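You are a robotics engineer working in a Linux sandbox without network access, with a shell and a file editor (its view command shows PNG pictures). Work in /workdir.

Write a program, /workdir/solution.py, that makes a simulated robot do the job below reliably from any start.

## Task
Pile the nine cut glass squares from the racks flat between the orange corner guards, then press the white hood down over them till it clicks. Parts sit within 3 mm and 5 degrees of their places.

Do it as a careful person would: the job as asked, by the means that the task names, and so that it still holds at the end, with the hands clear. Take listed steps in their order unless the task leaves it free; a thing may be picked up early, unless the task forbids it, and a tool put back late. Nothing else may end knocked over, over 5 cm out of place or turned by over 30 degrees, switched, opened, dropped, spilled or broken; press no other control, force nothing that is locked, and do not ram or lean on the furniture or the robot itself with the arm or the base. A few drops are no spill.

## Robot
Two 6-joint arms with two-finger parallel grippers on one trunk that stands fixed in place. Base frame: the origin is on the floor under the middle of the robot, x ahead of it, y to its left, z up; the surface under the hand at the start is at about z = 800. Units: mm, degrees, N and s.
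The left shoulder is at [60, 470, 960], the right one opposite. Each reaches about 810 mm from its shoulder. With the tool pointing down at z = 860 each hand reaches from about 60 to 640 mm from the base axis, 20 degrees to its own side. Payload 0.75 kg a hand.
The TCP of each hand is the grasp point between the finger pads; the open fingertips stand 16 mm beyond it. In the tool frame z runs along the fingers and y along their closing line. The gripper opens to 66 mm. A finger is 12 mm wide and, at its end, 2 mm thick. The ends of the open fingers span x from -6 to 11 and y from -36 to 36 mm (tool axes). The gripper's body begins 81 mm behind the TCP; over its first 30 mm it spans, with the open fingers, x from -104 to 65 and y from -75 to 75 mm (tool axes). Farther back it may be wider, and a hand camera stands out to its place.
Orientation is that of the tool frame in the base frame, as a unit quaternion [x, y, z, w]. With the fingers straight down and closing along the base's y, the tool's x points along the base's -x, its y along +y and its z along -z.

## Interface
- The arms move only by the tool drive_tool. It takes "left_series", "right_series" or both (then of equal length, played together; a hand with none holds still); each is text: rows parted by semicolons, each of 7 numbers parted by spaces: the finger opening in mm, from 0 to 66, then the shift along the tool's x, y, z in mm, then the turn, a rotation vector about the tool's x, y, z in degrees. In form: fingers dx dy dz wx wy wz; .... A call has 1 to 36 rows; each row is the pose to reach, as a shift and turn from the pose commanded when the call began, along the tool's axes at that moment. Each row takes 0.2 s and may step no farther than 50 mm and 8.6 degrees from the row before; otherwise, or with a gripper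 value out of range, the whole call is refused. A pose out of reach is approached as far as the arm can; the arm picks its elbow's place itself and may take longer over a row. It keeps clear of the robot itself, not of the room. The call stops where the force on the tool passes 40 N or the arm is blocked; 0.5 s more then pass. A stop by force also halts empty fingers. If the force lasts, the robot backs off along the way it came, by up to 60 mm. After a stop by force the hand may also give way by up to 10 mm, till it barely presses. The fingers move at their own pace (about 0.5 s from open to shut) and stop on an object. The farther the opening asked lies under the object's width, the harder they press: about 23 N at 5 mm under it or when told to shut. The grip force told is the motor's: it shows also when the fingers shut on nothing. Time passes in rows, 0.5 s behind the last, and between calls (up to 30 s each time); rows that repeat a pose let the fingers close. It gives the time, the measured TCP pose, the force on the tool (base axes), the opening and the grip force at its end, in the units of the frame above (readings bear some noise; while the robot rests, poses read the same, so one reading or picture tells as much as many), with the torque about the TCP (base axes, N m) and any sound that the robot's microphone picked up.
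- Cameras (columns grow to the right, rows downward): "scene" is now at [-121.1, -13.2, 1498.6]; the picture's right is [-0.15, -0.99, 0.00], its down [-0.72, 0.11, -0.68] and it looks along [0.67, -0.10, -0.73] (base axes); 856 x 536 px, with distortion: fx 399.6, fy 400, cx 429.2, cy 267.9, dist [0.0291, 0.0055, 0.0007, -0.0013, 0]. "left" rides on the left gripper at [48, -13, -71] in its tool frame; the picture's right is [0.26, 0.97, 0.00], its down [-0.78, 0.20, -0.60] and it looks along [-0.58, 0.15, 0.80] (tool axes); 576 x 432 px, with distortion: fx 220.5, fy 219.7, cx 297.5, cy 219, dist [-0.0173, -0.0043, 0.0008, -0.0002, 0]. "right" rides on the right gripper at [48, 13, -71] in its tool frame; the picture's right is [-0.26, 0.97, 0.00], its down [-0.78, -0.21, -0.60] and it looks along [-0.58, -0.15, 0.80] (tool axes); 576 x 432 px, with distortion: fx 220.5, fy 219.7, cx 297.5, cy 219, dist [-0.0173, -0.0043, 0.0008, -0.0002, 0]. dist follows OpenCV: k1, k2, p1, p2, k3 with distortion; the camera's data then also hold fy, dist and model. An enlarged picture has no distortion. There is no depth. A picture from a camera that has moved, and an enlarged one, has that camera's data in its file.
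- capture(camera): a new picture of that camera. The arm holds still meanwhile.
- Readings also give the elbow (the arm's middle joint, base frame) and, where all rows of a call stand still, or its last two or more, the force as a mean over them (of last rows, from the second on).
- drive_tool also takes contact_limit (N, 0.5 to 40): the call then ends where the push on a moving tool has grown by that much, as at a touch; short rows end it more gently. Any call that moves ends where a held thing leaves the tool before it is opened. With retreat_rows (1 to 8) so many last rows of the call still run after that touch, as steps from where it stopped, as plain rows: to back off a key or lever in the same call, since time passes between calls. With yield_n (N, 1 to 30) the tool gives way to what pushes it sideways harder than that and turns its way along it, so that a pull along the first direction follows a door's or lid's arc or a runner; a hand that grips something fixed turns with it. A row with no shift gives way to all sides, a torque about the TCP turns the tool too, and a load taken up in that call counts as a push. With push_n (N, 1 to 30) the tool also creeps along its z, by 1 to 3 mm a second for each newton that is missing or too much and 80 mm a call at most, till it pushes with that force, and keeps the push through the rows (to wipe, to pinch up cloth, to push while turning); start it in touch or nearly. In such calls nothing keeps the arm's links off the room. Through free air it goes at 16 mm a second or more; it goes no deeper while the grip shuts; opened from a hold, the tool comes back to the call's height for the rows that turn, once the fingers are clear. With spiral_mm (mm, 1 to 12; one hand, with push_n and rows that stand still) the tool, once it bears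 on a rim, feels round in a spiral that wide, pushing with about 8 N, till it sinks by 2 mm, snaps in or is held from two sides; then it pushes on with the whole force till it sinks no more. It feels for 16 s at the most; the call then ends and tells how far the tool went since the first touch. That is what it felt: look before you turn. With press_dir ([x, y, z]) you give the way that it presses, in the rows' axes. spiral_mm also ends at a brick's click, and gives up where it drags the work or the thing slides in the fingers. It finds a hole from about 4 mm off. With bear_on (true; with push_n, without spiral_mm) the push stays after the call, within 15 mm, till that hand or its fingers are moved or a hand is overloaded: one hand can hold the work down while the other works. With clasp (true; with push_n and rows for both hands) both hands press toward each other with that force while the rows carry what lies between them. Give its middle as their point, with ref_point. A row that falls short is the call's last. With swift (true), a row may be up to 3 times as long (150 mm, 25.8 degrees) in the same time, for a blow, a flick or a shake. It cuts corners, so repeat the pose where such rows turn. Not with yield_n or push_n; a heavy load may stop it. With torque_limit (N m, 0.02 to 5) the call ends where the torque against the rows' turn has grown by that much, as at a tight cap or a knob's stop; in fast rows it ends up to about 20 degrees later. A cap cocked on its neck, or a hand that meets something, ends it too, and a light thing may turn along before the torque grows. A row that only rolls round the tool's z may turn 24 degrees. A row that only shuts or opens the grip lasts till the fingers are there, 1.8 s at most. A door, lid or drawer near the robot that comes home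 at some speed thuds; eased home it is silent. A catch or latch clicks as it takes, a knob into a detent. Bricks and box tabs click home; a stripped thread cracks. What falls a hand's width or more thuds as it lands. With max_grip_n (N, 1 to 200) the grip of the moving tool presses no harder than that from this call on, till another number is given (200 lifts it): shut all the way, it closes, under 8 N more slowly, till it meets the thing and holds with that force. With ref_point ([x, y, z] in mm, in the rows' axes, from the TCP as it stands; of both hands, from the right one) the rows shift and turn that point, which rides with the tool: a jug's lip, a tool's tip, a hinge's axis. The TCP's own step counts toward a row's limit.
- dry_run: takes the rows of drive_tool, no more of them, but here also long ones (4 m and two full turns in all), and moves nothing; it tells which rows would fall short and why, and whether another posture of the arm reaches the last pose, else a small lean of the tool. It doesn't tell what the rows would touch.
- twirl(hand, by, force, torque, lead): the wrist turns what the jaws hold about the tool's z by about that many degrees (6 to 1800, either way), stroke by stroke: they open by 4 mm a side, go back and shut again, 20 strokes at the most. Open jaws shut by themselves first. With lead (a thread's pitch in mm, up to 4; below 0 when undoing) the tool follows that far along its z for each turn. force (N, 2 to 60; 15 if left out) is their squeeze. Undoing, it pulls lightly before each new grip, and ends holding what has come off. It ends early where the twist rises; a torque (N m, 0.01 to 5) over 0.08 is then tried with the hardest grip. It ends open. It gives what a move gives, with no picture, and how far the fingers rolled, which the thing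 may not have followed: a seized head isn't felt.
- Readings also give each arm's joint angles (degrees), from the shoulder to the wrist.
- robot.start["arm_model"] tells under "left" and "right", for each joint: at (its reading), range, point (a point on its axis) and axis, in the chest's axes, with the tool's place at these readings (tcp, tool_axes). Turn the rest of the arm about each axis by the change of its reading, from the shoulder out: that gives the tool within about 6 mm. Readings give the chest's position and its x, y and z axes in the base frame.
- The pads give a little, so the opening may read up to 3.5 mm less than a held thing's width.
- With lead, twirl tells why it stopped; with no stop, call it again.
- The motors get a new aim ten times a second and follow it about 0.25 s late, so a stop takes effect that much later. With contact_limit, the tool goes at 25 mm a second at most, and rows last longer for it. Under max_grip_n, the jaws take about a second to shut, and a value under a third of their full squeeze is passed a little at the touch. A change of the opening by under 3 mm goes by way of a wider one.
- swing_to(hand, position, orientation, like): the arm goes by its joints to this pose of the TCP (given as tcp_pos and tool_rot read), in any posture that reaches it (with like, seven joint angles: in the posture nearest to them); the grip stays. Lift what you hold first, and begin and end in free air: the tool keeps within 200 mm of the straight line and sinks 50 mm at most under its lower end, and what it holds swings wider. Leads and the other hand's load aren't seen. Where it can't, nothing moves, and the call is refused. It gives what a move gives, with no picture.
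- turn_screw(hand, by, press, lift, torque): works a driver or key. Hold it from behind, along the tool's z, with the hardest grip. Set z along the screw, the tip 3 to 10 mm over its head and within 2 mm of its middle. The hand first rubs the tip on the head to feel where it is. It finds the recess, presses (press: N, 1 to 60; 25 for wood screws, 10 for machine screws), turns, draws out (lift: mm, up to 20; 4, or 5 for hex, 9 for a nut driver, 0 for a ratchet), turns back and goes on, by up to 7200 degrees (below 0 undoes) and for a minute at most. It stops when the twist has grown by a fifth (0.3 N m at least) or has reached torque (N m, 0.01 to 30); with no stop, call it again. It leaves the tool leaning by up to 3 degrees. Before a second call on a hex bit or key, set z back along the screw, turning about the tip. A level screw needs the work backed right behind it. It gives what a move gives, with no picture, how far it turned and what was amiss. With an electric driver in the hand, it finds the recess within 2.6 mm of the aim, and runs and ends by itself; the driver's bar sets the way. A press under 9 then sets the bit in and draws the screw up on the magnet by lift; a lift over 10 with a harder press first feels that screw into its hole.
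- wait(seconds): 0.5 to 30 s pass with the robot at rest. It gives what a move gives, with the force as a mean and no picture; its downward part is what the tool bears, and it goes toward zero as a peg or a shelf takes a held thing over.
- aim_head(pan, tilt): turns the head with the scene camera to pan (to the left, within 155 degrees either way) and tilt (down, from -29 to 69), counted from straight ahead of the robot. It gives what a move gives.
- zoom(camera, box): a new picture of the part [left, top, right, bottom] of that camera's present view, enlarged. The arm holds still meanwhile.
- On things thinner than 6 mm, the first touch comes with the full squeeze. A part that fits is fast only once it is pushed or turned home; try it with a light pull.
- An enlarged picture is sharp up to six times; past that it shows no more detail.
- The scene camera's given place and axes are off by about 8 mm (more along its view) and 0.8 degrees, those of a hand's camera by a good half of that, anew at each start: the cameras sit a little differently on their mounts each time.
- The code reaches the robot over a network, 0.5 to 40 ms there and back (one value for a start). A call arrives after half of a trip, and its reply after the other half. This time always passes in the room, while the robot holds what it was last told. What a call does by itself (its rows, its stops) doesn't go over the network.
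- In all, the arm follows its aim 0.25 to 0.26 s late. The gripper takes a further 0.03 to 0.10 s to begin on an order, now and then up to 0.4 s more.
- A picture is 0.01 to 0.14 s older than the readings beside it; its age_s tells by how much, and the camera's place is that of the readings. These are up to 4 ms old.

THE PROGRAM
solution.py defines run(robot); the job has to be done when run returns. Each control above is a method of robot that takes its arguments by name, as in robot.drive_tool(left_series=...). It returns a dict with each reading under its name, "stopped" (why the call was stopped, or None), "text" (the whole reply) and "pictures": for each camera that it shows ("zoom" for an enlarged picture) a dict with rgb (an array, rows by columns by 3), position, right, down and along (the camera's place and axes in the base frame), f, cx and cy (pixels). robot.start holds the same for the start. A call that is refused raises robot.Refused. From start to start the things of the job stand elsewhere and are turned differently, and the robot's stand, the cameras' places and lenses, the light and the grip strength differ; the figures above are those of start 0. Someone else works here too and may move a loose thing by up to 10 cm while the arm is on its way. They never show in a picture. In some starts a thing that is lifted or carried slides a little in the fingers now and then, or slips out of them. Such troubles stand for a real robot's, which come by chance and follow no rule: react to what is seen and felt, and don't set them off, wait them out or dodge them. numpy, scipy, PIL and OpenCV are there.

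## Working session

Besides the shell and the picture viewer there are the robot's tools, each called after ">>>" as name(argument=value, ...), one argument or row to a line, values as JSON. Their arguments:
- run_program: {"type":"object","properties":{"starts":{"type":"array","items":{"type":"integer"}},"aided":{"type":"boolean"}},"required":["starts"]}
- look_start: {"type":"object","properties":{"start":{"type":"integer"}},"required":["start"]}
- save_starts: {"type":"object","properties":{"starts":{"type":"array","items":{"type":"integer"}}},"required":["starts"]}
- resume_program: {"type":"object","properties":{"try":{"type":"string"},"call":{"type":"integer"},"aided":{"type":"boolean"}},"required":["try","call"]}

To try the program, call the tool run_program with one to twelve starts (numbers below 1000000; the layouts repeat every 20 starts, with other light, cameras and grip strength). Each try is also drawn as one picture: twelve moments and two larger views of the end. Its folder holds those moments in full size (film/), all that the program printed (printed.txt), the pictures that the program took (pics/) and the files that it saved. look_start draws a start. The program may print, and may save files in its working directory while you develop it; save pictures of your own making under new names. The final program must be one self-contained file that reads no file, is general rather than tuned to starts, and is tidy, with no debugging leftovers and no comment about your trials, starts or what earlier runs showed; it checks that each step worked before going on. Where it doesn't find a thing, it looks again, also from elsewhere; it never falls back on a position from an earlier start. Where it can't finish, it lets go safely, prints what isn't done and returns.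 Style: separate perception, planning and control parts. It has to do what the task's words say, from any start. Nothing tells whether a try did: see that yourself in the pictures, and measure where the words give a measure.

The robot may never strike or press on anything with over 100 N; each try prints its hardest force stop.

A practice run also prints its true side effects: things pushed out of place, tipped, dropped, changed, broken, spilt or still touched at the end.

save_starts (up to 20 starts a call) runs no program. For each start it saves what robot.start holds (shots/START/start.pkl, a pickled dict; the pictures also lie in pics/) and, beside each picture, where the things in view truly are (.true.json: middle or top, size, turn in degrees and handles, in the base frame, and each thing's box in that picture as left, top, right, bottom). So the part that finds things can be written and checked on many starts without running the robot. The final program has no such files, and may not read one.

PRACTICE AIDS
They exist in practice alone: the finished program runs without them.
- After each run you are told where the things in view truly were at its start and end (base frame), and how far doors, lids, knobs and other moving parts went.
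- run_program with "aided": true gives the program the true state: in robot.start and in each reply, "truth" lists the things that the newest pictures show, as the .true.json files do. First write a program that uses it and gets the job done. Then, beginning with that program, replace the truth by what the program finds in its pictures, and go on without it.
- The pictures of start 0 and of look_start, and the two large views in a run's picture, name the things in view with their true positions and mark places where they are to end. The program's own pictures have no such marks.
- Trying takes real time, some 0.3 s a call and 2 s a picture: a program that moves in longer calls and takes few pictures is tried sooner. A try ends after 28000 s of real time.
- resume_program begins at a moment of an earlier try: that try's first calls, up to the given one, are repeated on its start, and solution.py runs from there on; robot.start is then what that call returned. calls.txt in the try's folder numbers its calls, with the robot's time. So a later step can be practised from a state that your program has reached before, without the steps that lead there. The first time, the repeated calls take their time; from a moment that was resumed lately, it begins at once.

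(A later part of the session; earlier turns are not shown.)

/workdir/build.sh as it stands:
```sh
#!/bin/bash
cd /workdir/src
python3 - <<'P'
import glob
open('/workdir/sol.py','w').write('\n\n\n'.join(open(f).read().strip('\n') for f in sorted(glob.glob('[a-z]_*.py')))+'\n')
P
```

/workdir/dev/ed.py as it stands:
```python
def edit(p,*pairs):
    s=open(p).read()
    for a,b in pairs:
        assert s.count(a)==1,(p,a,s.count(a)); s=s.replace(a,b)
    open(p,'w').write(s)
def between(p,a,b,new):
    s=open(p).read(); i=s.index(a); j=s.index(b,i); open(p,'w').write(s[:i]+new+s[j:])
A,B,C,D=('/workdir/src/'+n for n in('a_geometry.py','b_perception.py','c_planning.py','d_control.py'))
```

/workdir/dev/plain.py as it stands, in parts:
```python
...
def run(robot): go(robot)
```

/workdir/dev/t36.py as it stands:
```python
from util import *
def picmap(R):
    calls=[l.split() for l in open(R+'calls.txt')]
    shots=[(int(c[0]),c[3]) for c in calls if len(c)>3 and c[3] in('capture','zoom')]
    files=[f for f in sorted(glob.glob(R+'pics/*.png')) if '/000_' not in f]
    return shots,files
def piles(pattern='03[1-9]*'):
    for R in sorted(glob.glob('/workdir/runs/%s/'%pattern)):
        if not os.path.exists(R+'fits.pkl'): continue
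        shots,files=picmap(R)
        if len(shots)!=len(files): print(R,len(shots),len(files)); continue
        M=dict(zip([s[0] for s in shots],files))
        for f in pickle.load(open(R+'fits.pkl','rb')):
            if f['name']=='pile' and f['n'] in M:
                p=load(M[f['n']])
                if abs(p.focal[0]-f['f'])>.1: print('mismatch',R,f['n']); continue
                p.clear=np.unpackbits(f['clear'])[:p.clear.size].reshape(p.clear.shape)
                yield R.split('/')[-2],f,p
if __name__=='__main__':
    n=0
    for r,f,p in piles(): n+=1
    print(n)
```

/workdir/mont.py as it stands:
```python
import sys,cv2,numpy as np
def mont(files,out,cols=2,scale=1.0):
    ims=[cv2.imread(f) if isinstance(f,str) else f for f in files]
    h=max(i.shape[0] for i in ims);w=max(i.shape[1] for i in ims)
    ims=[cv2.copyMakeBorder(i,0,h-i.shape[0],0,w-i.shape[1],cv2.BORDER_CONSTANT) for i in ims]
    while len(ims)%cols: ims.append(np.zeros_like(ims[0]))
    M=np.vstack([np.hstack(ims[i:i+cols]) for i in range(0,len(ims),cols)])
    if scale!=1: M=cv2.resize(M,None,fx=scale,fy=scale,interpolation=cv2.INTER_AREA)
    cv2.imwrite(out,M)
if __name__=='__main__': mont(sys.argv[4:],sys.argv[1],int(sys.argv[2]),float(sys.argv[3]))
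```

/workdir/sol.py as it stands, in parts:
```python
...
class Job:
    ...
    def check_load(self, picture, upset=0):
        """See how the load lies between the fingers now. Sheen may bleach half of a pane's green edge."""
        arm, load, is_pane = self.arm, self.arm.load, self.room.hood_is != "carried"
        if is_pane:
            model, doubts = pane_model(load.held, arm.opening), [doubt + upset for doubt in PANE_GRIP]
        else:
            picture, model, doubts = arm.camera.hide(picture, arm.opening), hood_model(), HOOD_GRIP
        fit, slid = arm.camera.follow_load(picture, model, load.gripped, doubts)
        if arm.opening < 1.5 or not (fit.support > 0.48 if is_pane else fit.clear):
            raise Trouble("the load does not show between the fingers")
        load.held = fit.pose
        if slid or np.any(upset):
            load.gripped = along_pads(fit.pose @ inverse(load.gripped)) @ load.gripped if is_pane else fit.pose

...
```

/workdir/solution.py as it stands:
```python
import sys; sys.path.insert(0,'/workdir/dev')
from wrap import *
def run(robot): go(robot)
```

View /workdir/runs/052_start749/film.png

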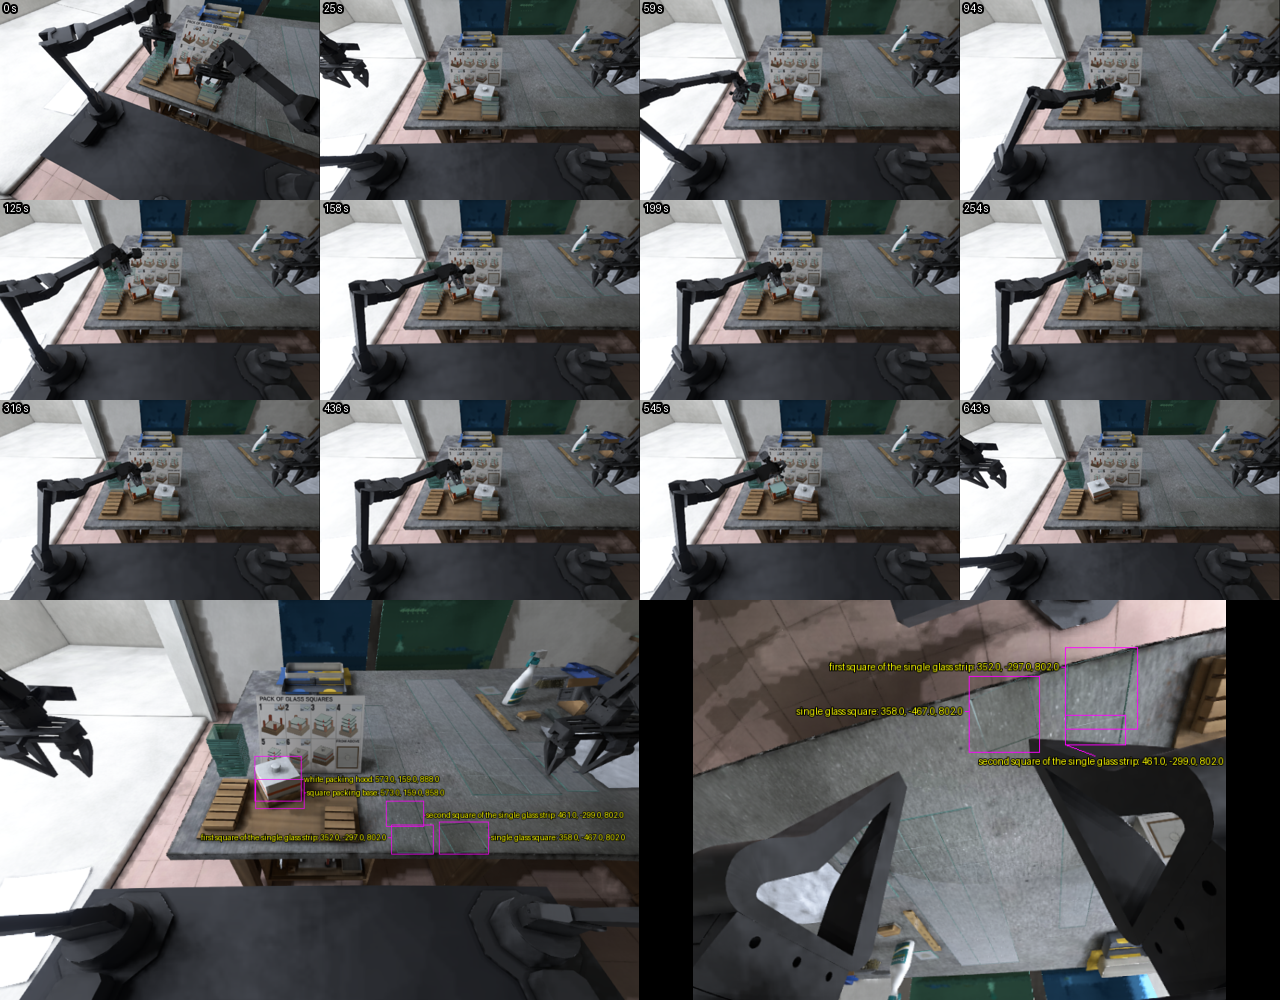

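```bash
cd /workdir/dev && python3 - <<'P'
from ed import *
edit(D,('''        """See how the load lies between the fingers now. Sheen may bleach half of a pane's green edge."""
''','''        """See how the load lies between the fingers now; upset adds to the doubt about it.

        Sheen may bleach half of a pane's green edge. A pane that is bent aside springs back flat between the pads.
        """
'''))
P
cd .. && ./build.sh && cp sol.py solution.py && wc -l solution.py && awk 'length>120' solution.py | wc -l && python3 - <<'P'
import ast,re,collections
src=open('/workdir/solution.py').read(); tree=ast.parse(src)
words=collections.Counter(re.findall(r'[A-Za-z_]\w*',src))
defs=[n.name for n in ast.walk(tree) if isinstance(n,(ast.FunctionDef,ast.ClassDef))]
consts=[t.id for n in ast.walk(tree) if isinstance(n,ast.Assign) for x in n.targets for t in ast.walk(x) if isinstance(t,ast.Name)]
print('used once only:',sorted({d for d in defs+consts if words[d]==1}))
print('imports:',[ast.unparse(n) for n in ast.walk(tree) if isinstance(n,(ast.Import,ast.ImportFrom))])
print('suspicious:',[l.strip() for l in src.split('\n') if re.search(r'\bopen\(|imwrite|pickle|truth|workdir|\btrial run|TODO|debug',l)])
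print('prints:',[l.strip() for l in src.split('\n') if 'print(' in l])
P
```

```text
1825 solution.py
0
used once only: ['__getitem__', 'run']
imports: ['import itertools', 'from collections import namedtuple', 'import cv2', 'import numpy as np', 'from scipy.spatial import ConvexHull', 'from scipy.spatial.transform import Rotation']
suspicious: []
prints: ['print(f"The {self.arm.hand} hand {state}: {trouble}.")', 'print(f"Not done: {piling}pressing the hood home.")', 'print(f"Setback: {trouble}.")', 'print("Done: the panes lie flat between the guards and the hood has clicked home.")']
```

>>> run_program(
  starts=[800,801,802,803,804,805,806,807,808,809],
)

```text
start 800: the program ran to its end; ended at 690 s after 331 calls; force stops 0; side effects: none; picture: runs/053_start800/film.png
truly, at the start (base frame, mm): square packing base middle [436.0, -11.0, 858.0], turned 171.0 degrees; cut glass square middle [294.0, 144.0, 871.0], turned -90.0 degrees; cut glass square middle [330.0, 143.0, 871.0], turned -90.0 degrees; cut glass square middle [366.0, 143.0, 871.0], turned -90.0 degrees; cut glass square middle [402.0, 143.0, 871.0], turned -90.0 degrees; cut glass square middle [438.0, 143.0, 871.0], turned -90.0 degrees; cut glass square middle [474.0, 143.0, 871.0], turned -90.0 degrees; cut glass square middle [265.0, -256.0, 871.0], turned -90.0 degrees; cut glass square middle [301.0, -256.0, 871.0], turned -90.0 degrees; cut glass square middle [337.0, -257.0, 871.0], turned -90.0 degrees; white packing hood middle [461.0, -233.0, 855.0], turned 150.0 degrees; packing board middle [382.0, -57.0, 818.0], turned -90.0 degrees; top square of the stack middle [625.0, 216.0, 973.0], turned -89.0 degrees; stacked glass square middle [624.0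, 217.0, 963.0], turned -90.0 degrees; stacked glass square middle [627.0, 215.0, 968.0], turned -90.0 degrees; stacked glass square middle [624.0, 216.0, 958.0], turned -90.0 degrees
truly, at the end (base frame, mm): square packing base middle [437.0, -10.0, 858.0], turned 171.0 degrees; cut glass square middle [438.0, -12.0, 856.0], turned -99.0 degrees; cut glass square middle [436.0, -11.0, 861.0], turned -99.0 degrees; cut glass square middle [437.0, -11.0, 866.0], turned -99.0 degrees; cut glass square middle [436.0, -10.0, 871.0], turned -99.0 degrees; cut glass square middle [438.0, -10.0, 876.0], turned -99.0 degrees; cut glass square middle [438.0, -11.0, 881.0], turned -99.0 degrees; white packing hood middle [437.0, -10.0, 888.0], turned 171.0 degrees; second square of the single glass strip middle [361.0, -449.0, 802.0], turned -91.0 degrees; first square of the single glass strip middle [252.0, -447.0, 802.0], turned -91.0 degrees; single glass square middle [258.0, -617.0, 802.0], turned -83.0 degrees; third square of the single glass strip middle [470.0, -451.0, 802.0], turned -91.0 degrees; fourth square of the single glass strip middle [579.0, -452.0, 802.0], turned -91.0 degrees
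Setback: the hood does not go over the guards.
Done: the panes lie flat between the guards and the hood has clicked home.

start 801: the program ran to its end; ended at 750 s after 348 calls; force stops 0; side effects: none; picture: runs/053_start801/film.png
truly, at the start (base frame, mm): square packing base middle [456.0, 107.0, 858.0], turned 159.0 degrees; cut glass square middle [391.0, 278.0, 871.0], turned -90.0 degrees; cut glass square middle [427.0, 279.0, 871.0], turned -90.0 degrees; cut glass square middle [463.0, 279.0, 871.0], turned -90.0 degrees; cut glass square middle [499.0, 279.0, 871.0], turned -90.0 degrees; cut glass square middle [535.0, 279.0, 871.0], turned -90.0 degrees; cut glass square middle [571.0, 279.0, 871.0], turned -90.0 degrees; cut glass square middle [366.0, -122.0, 871.0], turned -90.0 degrees; cut glass square middle [402.0, -122.0, 871.0], turned -90.0 degrees; cut glass square middle [438.0, -121.0, 871.0], turned -90.0 degrees; white packing hood middle [557.0, -116.0, 855.0], turned -90.0 degrees; packing board middle [481.0, 79.0, 818.0], turned -90.0 degrees; first square of the single glass strip middle [352.0, -347.0, 802.0], turned -91.0 degrees; second square of the single glass strip middle [461.0, -349.0, 802.0], turned -91.0 degrees
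truly, at the end (base frame, mm): square packing base middle [457.0, 107.0, 858.0], turned 159.0 degrees; cut glass square middle [458.0, 106.0, 856.0], turned -111.0 degrees; cut glass square middle [458.0, 106.0, 861.0], turned -111.0 degrees; cut glass square middle [458.0, 106.0, 866.0], turned -111.0 degrees; cut glass square middle [459.0, 108.0, 871.0], turned -111.0 degrees; cut glass square middle [458.0, 106.0, 876.0], turned -21.0 degrees; cut glass square middle [459.0, 107.0, 881.0], turned -111.0 degrees; white packing hood middle [457.0, 107.0, 888.0], turned -111.0 degrees; single glass square middle [358.0, -517.0, 802.0], turned -83.0 degrees; first square of the single glass strip middle [352.0, -347.0, 802.0], turned -91.0 degrees; second square of the single glass strip middle [461.0, -349.0, 802.0], turned -91.0 degrees
Setback: the board is not where it was.
Setback: the board is not where it was.
Done: the panes lie flat between the guards and the hood has clicked home.

start 802: the program ran to its end; ended at 700 s after 317 calls; force stops 0; side effects: none; picture: runs/053_start802/film.png
truly, at the start (base frame, mm): square packing base middle [465.0, -92.0, 858.0], turned -30.0 degrees; cut glass square middle [348.0, 130.0, 871.0], turned -90.0 degrees; cut glass square middle [384.0, 130.0, 871.0], turned -90.0 degrees; cut glass square middle [420.0, 130.0, 871.0], turned -90.0 degrees; cut glass square middle [456.0, 130.0, 871.0], turned -90.0 degrees; cut glass square middle [492.0, 130.0, 871.0], turned -90.0 degrees; cut glass square middle [528.0, 130.0, 871.0], turned -90.0 degrees; cut glass square middle [322.0, -270.0, 871.0], turned -90.0 degrees; cut glass square middle [358.0, -270.0, 871.0], turned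 -90.0 degrees; cut glass square middle [394.0, -270.0, 871.0], turned -90.0 degrees; white packing hood middle [513.0, -265.0, 855.0], turned -90.0 degrees; packing board middle [438.0, -70.0, 818.0], turned -90.0 degrees; first square of the single glass strip middle [302.0, -447.0, 802.0], turned -91.0 degrees; second square of the single glass strip middle [411.0, -449.0, 802.0], turned -91.0 degrees; leaflet middle [719.0, -127.0, 933.0], turned -93.0 degrees; third square of the single glass strip middle [520.0, -451.0, 802.0], turned -91.0 degrees
truly, at the end (base frame, mm): square packing base middle [466.0, -92.0, 858.0], turned -30.0 degrees; cut glass square middle [467.0, -92.0, 856.0], turned 60.0 degrees; cut glass square middle [466.0, -91.0, 861.0], turned -120.0 degrees; cut glass square middle [466.0, -91.0, 866.0], turned -120.0 degrees; cut glass square middle [466.0, -91.0, 886.0], turned 60.0 degrees; cut glass square middle [466.0, -92.0, 891.0], turned 60.0 degrees; cut glass square middle [468.0, -92.0, 896.0], turned -120.0 degrees; cut glass square middle [467.0, -93.0, 871.0], turned -120.0 degrees; cut glass square middle [467.0, -92.0, 876.0], turned -30.0 degrees; cut glass square middle [467.0, -92.0, 881.0], turned -30.0 degrees; white packing hood middle [466.0, -92.0, 888.0], turned -120.0 degrees; first square of the single glass strip middle [302.0, -447.0, 802.0], turned -91.0 degrees; single glass square middle [308.0, -617.0, 802.0], turned -83.0 degrees; second square of the single glass strip middle [411.0, -449.0, 802.0], turned -91.0 degrees; third square of the single glass strip middle [520.0, -451.0, 802.0], turned -91.0 degrees
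Done: the panes lie flat between the guards and the hood has clicked home.

start 803: the program ran to its end; ended at 671 s after 306 calls; force stops 0; side effects: none; picture: runs/053_start803/film.png
truly, at the start (base frame, mm): square packing base middle [361.0, 146.0, 858.0], turned -117.0 degrees; cut glass square middle [299.0, 331.0, 871.0], turned -92.0 degrees; cut glass square middle [335.0, 330.0, 871.0], turned -92.0 degrees; cut glass square middle [371.0, 329.0, 871.0], turned -92.0 degrees; cut glass square middle [407.0, 328.0, 871.0], turned -92.0 degrees; cut glass square middle [443.0, 327.0, 871.0], turned -92.0 degrees; cut glass square middle [479.0, 326.0, 871.0], turned -92.0 degrees; cut glass square middle [263.0, -68.0, 871.0], turned -92.0 degrees; cut glass square middle [299.0, -69.0, 871.0], turned -92.0 degrees; cut glass square middle [335.0, -70.0, 871.0], turned -92.0 degrees; white packing hood middle [454.0, -69.0, 855.0], turned -92.0 degrees; packing board middle [384.0, 128.0, 818.0], turned -92.0 degrees; top square of the stack middle [625.0, 365.0, 973.0], turned -89.0 degrees; stacked glass square middle [627.0, 365.0, 968.0], turned -90.0 degrees; stacked glass square middle [624.0, 367.0, 963.0], turned -90.0 degrees; stacked glass square middle [624.0, 366.0, 958.0], turned -90.0 degrees
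truly, at the end (base frame, mm): square packing base middle [361.0, 146.0, 858.0], turned -117.0 degrees; white packing hood middle [361.0, 146.0, 888.0], turned -27.0 degrees; single glass square middle [258.0, -467.0, 802.0], turned -83.0 degrees; top square of the stack middle [625.0, 365.0, 973.0], turned -89.0 degrees; stacked glass square middle [624.0, 367.0, 963.0], turned -90.0 degrees; stacked glass square middle [627.0, 365.0, 968.0], turned -90.0 degrees; stacked glass square middle [624.0, 366.0, 958.0], turned -90.0 degrees; stacked glass square middle [624.0, 364.0, 953.0], turned -89.0 degrees; stacked glass square middle [624.0, 365.0, 948.0], turned -89.0 degrees; stacked glass square middle [624.0, 365.0, 943.0], turned -89.0 degrees; stacked glass square middle [622.0, 365.0, 938.0], turned -89.0 degrees; stacked glass square middle [623.0, 365.0, 933.0], turned -89.0 degrees; tenth square from the top of the stack middle [624.0, 365.0, 928.0], turned -89.0 degrees; first square of the single glass strip middle [252.0, -297.0, 802.0], turned -91.0 degrees; second square of the single glass strip middle [361.0, -299.0, 802.0], turned -91.0 degrees; stacked glass square middle [622.0, 365.0, 923.0], turned -89.0 degrees
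Done: the panes lie flat between the guards and the hood has clicked home.

start 804: the program ran to its end; ended at 726 s after 336 calls; force stops 0; side effects: none; picture: runs/053_start804/film.png
truly, at the start (base frame, mm): square packing base middle [457.0, -72.0, 858.0], turned 138.0 degrees; cut glass square middle [288.0, 110.0, 871.0], turned -89.0 degrees; cut glass square middle [324.0, 111.0, 871.0], turned -89.0 degrees; cut glass square middle [360.0, 112.0, 871.0], turned -89.0 degrees; cut glass square middle [396.0, 113.0, 871.0], turned -89.0 degrees; cut glass square middle [432.0, 114.0, 871.0], turned -89.0 degrees; cut glass square middle [468.0, 115.0, 871.0], turned -89.0 degrees; cut glass square middle [273.0, -290.0, 871.0], turned -89.0 degrees; cut glass square middle [309.0, -289.0, 871.0], turned -89.0 degrees; cut glass square middle [345.0, -289.0, 871.0], turned -89.0 degrees; white packing hood middle [459.0, -308.0, 855.0], turned -106.0 degrees; packing board middle [383.0, -88.0, 818.0], turned -89.0 degrees; top square of the stack middle [625.0, 166.0, 973.0], turned -89.0 degrees; stacked glass square middle [624.0, 167.0, 963.0], turned -90.0 degrees; stacked glass square middle [627.0, 165.0, 968.0], turned -90.0 degrees; stacked glass square middle [624.0, 166.0, 958.0], turned -90.0 degrees
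truly, at the end (base frame, mm): square packing base middle [458.0, -71.0, 858.0], turned 138.0 degrees; cut glass square middle [458.0, -70.0, 871.0], turned -132.0 degrees; cut glass square middle [458.0, -70.0, 876.0], turned -132.0 degrees; cut glass square middle [458.0, -70.0, 881.0], turned 48.0 degrees; cut glass square middle [457.0, -70.0, 886.0], turned -132.0 degrees; cut glass square middle [459.0, -71.0, 891.0], turned 48.0 degrees; cut glass square middle [458.0, -71.0, 896.0], turned -132.0 degrees; cut glass square middle [459.0, -71.0, 856.0], turned -42.0 degrees; cut glass square middle [459.0, -70.0, 861.0], turned -42.0 degrees; cut glass square middle [460.0, -71.0, 866.0], turned -42.0 degrees; white packing hood middle [458.0, -71.0, 888.0], turned -132.0 degrees; first square of the single glass strip middle [252.0, -497.0, 802.0], turned -91.0 degrees; second square of the single glass strip middle [361.0, -499.0, 802.0], turned -91.0 degrees; single glass square middle [258.0, -667.0, 802.0], turned -83.0 degrees; third square of the single glass strip middle [470.0, -501.0, 802.0], turned -91.0 degrees; fourth square of the single glass strip middle [579.0, -502.0, 802.0], turned -91.0 degrees
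Done: the panes lie flat between the guards and the hood has clicked home.

start 805: the program ran to its end; ended at 668 s after 317 calls; force stops 0; side effects: none; picture: runs/053_start805/film.png
truly, at the start (base frame, mm): square packing base middle [502.0, 118.0, 858.0], turned -60.0 degrees; cut glass square middle [393.0, 302.0, 871.0], turned -89.0 degrees; cut glass square middle [429.0, 302.0, 871.0], turned -89.0 degrees; cut glass square middle [465.0, 303.0, 871.0], turned -89.0 degrees; cut glass square middle [501.0, 303.0, 871.0], turned -89.0 degrees; cut glass square middle [537.0, 304.0, 871.0], turned -89.0 degrees; cut glass square middle [573.0, 304.0, 871.0], turned -89.0 degrees; cut glass square middle [372.0, -99.0, 871.0], turned -89.0 degrees; cut glass square middle [408.0, -98.0, 871.0], turned -89.0 degrees; cut glass square middle [444.0, -98.0, 871.0], turned -89.0 degrees; white packing hood middle [563.0, -91.0, 855.0], turned -89.0 degrees; single glass square middle [358.0, -467.0, 802.0], turned -83.0 degrees; packing board middle [486.0, 103.0, 818.0], turned -89.0 degrees; first square of the left glass strip middle [606.0, -638.0, 802.0], turned -90.0 degrees; first square of the middle glass strip middle [606.0, -748.0, 802.0], turned -90.0 degrees; first square of the right glass strip middle [607.0, -858.0, 802.0], turned -90.0 degrees
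truly, at the end (base frame, mm): square packing base middle [503.0, 118.0, 858.0], turned -60.0 degrees; cut glass square middle [502.0, 117.0, 856.0], turned -61.0 degrees; cut glass square middle [502.0, 118.0, 861.0], turned -61.0 degrees; cut glass square middle [504.0, 119.0, 866.0], turned -60.0 degrees; cut glass square middle [503.0, 116.0, 871.0], turned -151.0 degrees; cut glass square middle [504.0, 118.0, 876.0], turned -60.0 degrees; cut glass square middle [503.0, 116.0, 881.0], turned -60.0 degrees; cut glass square middle [502.0, 117.0, 891.0], turned -60.0 degrees; cut glass square middle [504.0, 118.0, 896.0], turned 120.0 degrees; white packing hood middle [503.0, 118.0, 888.0], turned -60.0 degrees; single glass square middle [358.0, -467.0, 802.0], turned -83.0 degrees; first square of the single glass strip middle [352.0, -297.0, 802.0], turned -91.0 degrees; second square of the single glass strip middle [461.0, -299.0, 802.0], turned -91.0 degrees
Done: the panes lie flat between the guards and the hood has clicked home.

start 806: the program ran to its end; ended at 661 s after 318 calls; force stops 0; side effects: none; picture: runs/053_start806/film.png
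truly, at the start (base frame, mm): square packing base middle [409.0, -43.0, 858.0], turned 16.0 degrees; cut glass square middle [282.0, 183.0, 871.0], turned -90.0 degrees; cut glass square middle [318.0, 183.0, 871.0], turned -90.0 degrees; cut glass square middle [354.0, 184.0, 871.0], turned -90.0 degrees; cut glass square middle [390.0, 184.0, 871.0], turned -90.0 degrees; cut glass square middle [426.0, 184.0, 871.0], turned -90.0 degrees; cut glass square middle [462.0, 185.0, 871.0], turned -90.0 degrees; cut glass square middle [260.0, -217.0, 871.0], turned -90.0 degrees; cut glass square middle [296.0, -217.0, 871.0], turned -90.0 degrees; cut glass square middle [332.0, -217.0, 871.0], turned -90.0 degrees; white packing hood middle [451.0, -211.0, 855.0], turned -90.0 degrees; packing board middle [374.0, -16.0, 818.0], turned -90.0 degrees; second square of the single glass strip middle [361.0, -399.0, 802.0], turned -91.0 degrees; first square of the single glass strip middle [252.0, -397.0, 802.0], turned -91.0 degrees; third square of the single glass strip middle [470.0, -401.0, 802.0], turned -91.0 degrees; leaflet middle [694.0, -111.0, 933.0], turned -91.0 degrees
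truly, at the end (base frame, mm): square packing base middle [410.0, -43.0, 858.0], turned 16.0 degrees; cut glass square middle [411.0, -43.0, 856.0], turned -164.0 degrees; cut glass square middle [411.0, -43.0, 861.0], turned -164.0 degrees; cut glass square middle [410.0, -43.0, 866.0], turned -164.0 degrees; cut glass square middle [411.0, -43.0, 871.0], turned -164.0 degrees; cut glass square middle [411.0, -42.0, 876.0], turned -164.0 degrees; cut glass square middle [411.0, -42.0, 881.0], turned -164.0 degrees; cut glass square middle [411.0, -42.0, 896.0], turned -74.0 degrees; white packing hood middle [410.0, -43.0, 888.0], turned -74.0 degrees; single glass square middle [258.0, -567.0, 802.0], turned -83.0 degrees; first square of the single glass strip middle [252.0, -397.0, 802.0], turned -91.0 degrees; second square of the single glass strip middle [361.0, -399.0, 802.0], turned -91.0 degrees; third square of the single glass strip middle [470.0, -401.0, 802.0], turned -91.0 degrees
Done: the panes lie flat between the guards and the hood has clicked home.

start 807: the program ran to its end; ended at 636 s after 318 calls; force stops 0; side effects: none; picture: runs/053_start807/film.png
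truly, at the start (base frame, mm): square packing base middle [413.0, 11.0, 858.0], turned -137.0 degrees; cut glass square middle [305.0, 183.0, 871.0], turned -92.0 degrees; cut glass square middle [341.0, 181.0, 871.0], turned -92.0 degrees; cut glass square middle [377.0, 180.0, 871.0], turned -92.0 degrees; cut glass square middle [413.0, 179.0, 871.0], turned -92.0 degrees; cut glass square middle [449.0, 178.0, 871.0], turned -92.0 degrees; cut glass square middle [485.0, 177.0, 871.0], turned -92.0 degrees; cut glass square middle [267.0, -216.0, 871.0], turned -92.0 degrees; cut glass square middle [303.0, -218.0, 871.0], turned -92.0 degrees; cut glass square middle [339.0, -219.0, 871.0], turned -92.0 degrees; white packing hood middle [464.0, -227.0, 855.0], turned 138.0 degrees; packing board middle [389.0, -20.0, 818.0], turned -92.0 degrees; top square of the stack middle [625.0, 265.0, 973.0], turned -89.0 degrees; stacked glass square middle [624.0, 267.0, 963.0], turned -90.0 degrees; stacked glass square middle [627.0, 265.0, 968.0], turned -90.0 degrees; stacked glass square middle [624.0, 266.0, 958.0], turned -90.0 degrees
truly, at the end (base frame, mm): square packing base middle [414.0, 10.0, 858.0], turned -137.0 degrees; cut glass square middle [412.0, 11.0, 871.0], turned -137.0 degrees; cut glass square middle [412.0, 11.0, 876.0], turned -137.0 degrees; cut glass square middle [412.0, 10.0, 881.0], turned -137.0 degrees; cut glass square middle [412.0, 11.0, 886.0], turned -137.0 degrees; cut glass square middle [414.0, 9.0, 891.0], turned -137.0 degrees; cut glass square middle [414.0, 9.0, 896.0], turned -137.0 degrees; cut glass square middle [415.0, 10.0, 856.0], turned -47.0 degrees; cut glass square middle [414.0, 11.0, 861.0], turned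 -47.0 degrees; cut glass square middle [414.0, 12.0, 866.0], turned -47.0 degrees; white packing hood middle [414.0, 10.0, 888.0], turned 133.0 degrees; single glass square middle [258.0, -567.0, 802.0], turned -83.0 degrees; first square of the single glass strip middle [252.0, -397.0, 802.0], turned -91.0 degrees; second square of the single glass strip middle [361.0, -399.0, 802.0], turned -91.0 degrees; third square of the single glass strip middle [470.0, -401.0, 802.0], turned -91.0 degrees; top square of the stack middle [625.0, 265.0, 973.0], turned -89.0 degrees
Done: the panes lie flat between the guards and the hood has clicked home.

start 808: the program ran to its end; ended at 644 s after 316 calls; force stops 0; side effects: none; picture: runs/053_start808/film.png
truly, at the start (base frame, mm): square packing base middle [351.0, -35.0, 858.0], turned 69.0 degrees; cut glass square middle [304.0, 188.0, 871.0], turned -91.0 degrees; cut glass square middle [340.0, 187.0, 871.0], turned -91.0 degrees; cut glass square middle [376.0, 187.0, 871.0], turned -91.0 degrees; cut glass square middle [412.0, 186.0, 871.0], turned -91.0 degrees; cut glass square middle [448.0, 186.0, 871.0], turned -91.0 degrees; cut glass square middle [484.0, 185.0, 871.0], turned -91.0 degrees; cut glass square middle [271.0, -211.0, 871.0], turned -91.0 degrees; cut glass square middle [307.0, -212.0, 871.0], turned -91.0 degrees; cut glass square middle [343.0, -213.0, 871.0], turned -91.0 degrees; white packing hood middle [462.0, -210.0, 855.0], turned -91.0 degrees; packing board middle [390.0, -14.0, 818.0], turned -91.0 degrees; top square of the stack middle [625.0, 266.0, 973.0], turned -89.0 degrees; stacked glass square middle [624.0, 267.0, 963.0], turned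 -90.0 degrees; stacked glass square middle [627.0, 265.0, 968.0], turned -90.0 degrees; stacked glass square middle [624.0, 264.0, 953.0], turned -89.0 degrees
truly, at the end (base frame, mm): square packing base middle [352.0, -35.0, 858.0], turned 69.0 degrees; cut glass square middle [353.0, -34.0, 856.0], turned -111.0 degrees; cut glass square middle [353.0, -34.0, 861.0], turned -111.0 degrees; cut glass square middle [352.0, -35.0, 866.0], turned -111.0 degrees; cut glass square middle [352.0, -35.0, 871.0], turned -111.0 degrees; cut glass square middle [352.0, -34.0, 876.0], turned -111.0 degrees; cut glass square middle [352.0, -34.0, 881.0], turned -111.0 degrees; cut glass square middle [351.0, -34.0, 886.0], turned -111.0 degrees; cut glass square middle [353.0, -35.0, 891.0], turned -111.0 degrees; cut glass square middle [352.0, -34.0, 896.0], turned -21.0 degrees; white packing hood middle [352.0, -35.0, 888.0], turned -111.0 degrees; single glass square middle [258.0, -567.0, 802.0], turned -83.0 degrees; first square of the single glass strip middle [252.0, -397.0, 802.0], turned -91.0 degrees; second square of the single glass strip middle [361.0, -399.0, 802.0], turned -91.0 degrees; third square of the single glass strip middle [470.0, -401.0, 802.0], turned -91.0 degrees; top square of the stack middle [625.0, 266.0, 973.0], turned -89.0 degrees
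Done: the panes lie flat between the guards and the hood has clicked home.

start 809: the program ran to its end; ended at 656 s after 316 calls; force stops 0; side effects: none; picture: runs/053_start809/film.png
truly, at the start (base frame, mm): square packing base middle [570.0, 161.0, 858.0], turned 26.0 degrees; cut glass square middle [406.0, 339.0, 871.0], turned -92.0 degrees; cut glass square middle [442.0, 338.0, 871.0], turned -92.0 degrees; cut glass square middle [478.0, 337.0, 871.0], turned -92.0 degrees; cut glass square middle [514.0, 335.0, 871.0], turned -92.0 degrees; cut glass square middle [550.0, 334.0, 871.0], turned -92.0 degrees; cut glass square middle [586.0, 333.0, 871.0], turned -92.0 degrees; cut glass square middle [366.0, -60.0, 871.0], turned -92.0 degrees; cut glass square middle [402.0, -61.0, 871.0], turned -92.0 degrees; cut glass square middle [438.0, -62.0, 871.0], turned -92.0 degrees; white packing hood middle [553.0, -31.0, 855.0], turned 163.0 degrees; packing board middle [489.0, 136.0, 818.0], turned -92.0 degrees; first square of the single glass strip middle [352.0, -297.0, 802.0], turned -91.0 degrees; top square of the stack middle [725.0, 365.0, 973.0], turned -89.0 degrees; stacked glass square middle [724.0, 367.0, 963.0], turned -90.0 degrees; stacked glass square middle [727.0, 365.0, 968.0], turned -90.0 degrees
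truly, at the end (base frame, mm): square packing base middle [571.0, 161.0, 858.0], turned 27.0 degrees; white packing hood middle [571.0, 161.0, 888.0], turned -154.0 degrees; single glass square middle [358.0, -467.0, 802.0], turned -83.0 degrees; first square of the single glass strip middle [352.0, -297.0, 802.0], turned -91.0 degrees; second square of the single glass strip middle [461.0, -299.0, 802.0], turned -91.0 degrees
Done: the panes lie flat between the guards and the hood has clicked home.
```

```bash
cd /workdir && grep -n aim_head runs/053_start801/calls.txt runs/053_start800/calls.txt | cut -c1-80; cd dev && python3 - <<'P'
from t36 import *
R='/workdir/runs/053_start801/'; shots,files=picmap(R); M=dict(zip([s[0] for s in shots],files))
heads=[int(l.split()[0]) for l in open(R+'calls.txt') if 'aim_head' in l][1:]
fs=[]
for h in heads:
    ns=[n for n in M if n<h and ('left' in M[n] or 'right' in M[n])][-2:]; print(h,ns); fs+=[M[n] for n in ns]
import subprocess; subprocess.run(['python3','/workdir/mont.py','/workdir/pics/m.png','2','1.3',*fs])
P
```

```text
runs/053_start801/calls.txt:11:11 21.5 s aim_head
runs/053_start801/calls.txt:239:239 496.2 s aim_head
runs/053_start801/calls.txt:285:285 612.3 s aim_head
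runs/053_start800/calls.txt:11:11 20.7 s aim_head
runs/053_start800/calls.txt:312:312 642.3 s aim_head
239 [234, 236]
285 [280, 282]
```

View /workdir/pics/m.png

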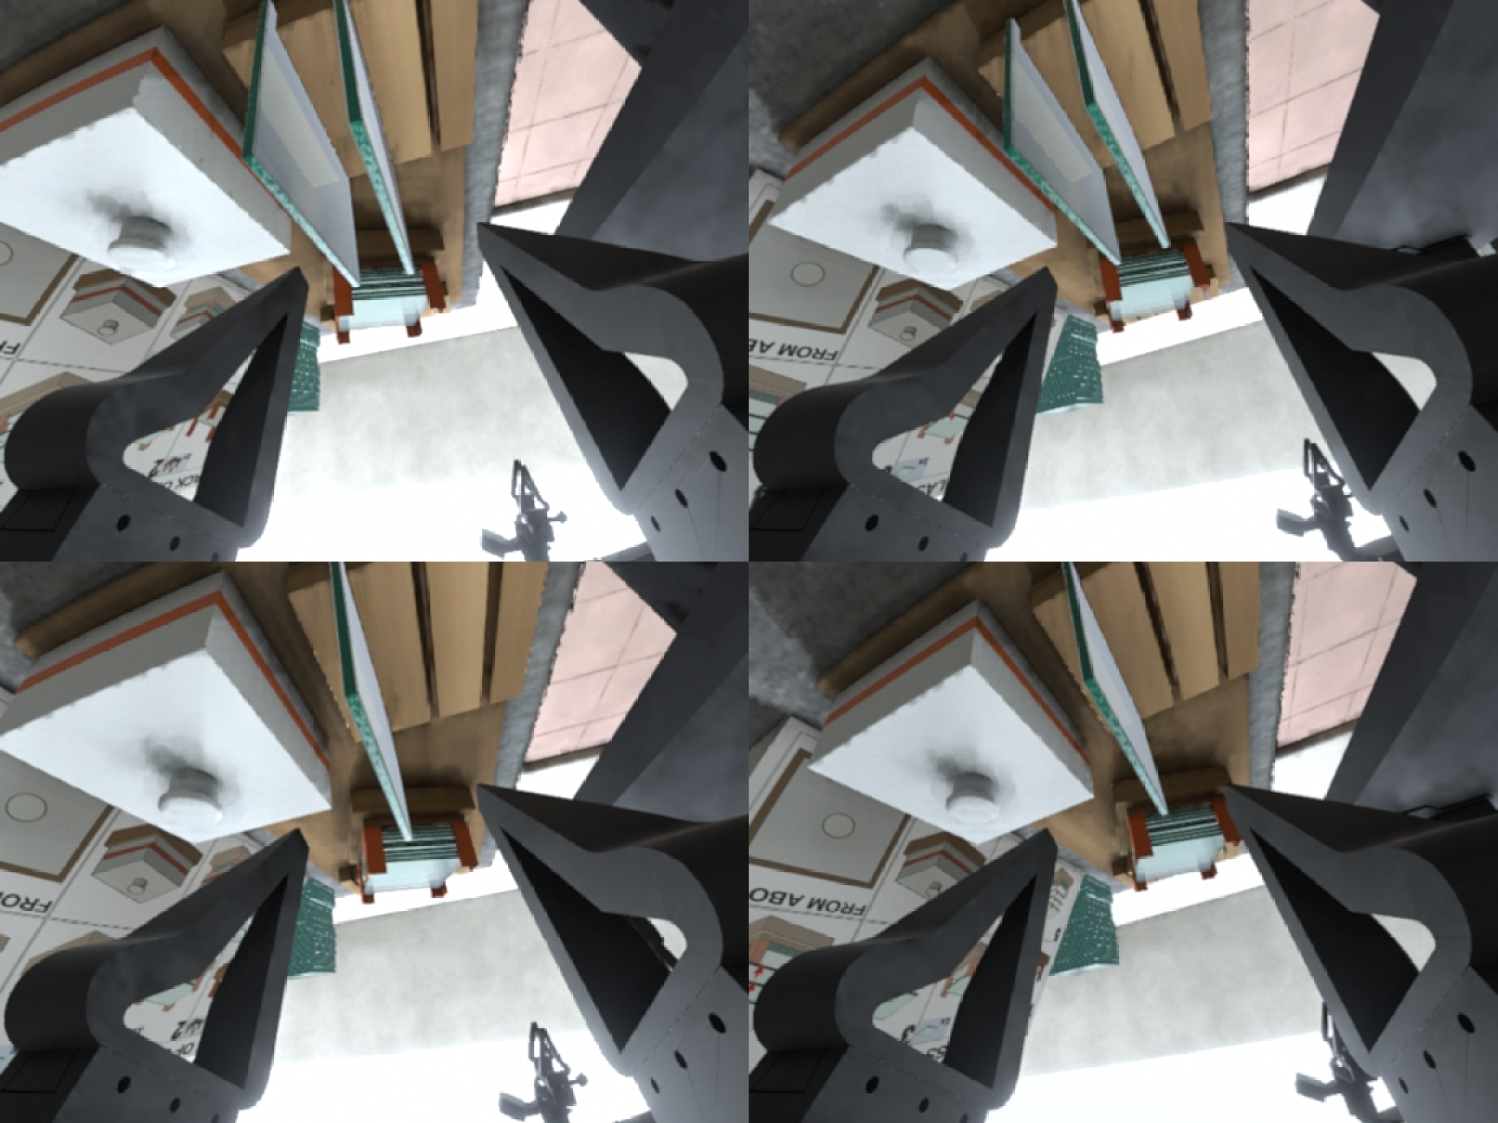

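```bash
cd /workdir && cmp sol.py solution.py && echo same && wc -l solution.py && md5sum solution.py && ls
```

```text
same
1825 solution.py
d98f1e9736de9d415d451fec0a34861a  solution.py
__pycache__
build.sh
crop.py
dev
fit0.py
mont.py
pics
runs
shots
sol.py
solution.py
src
start0
tab.py
```

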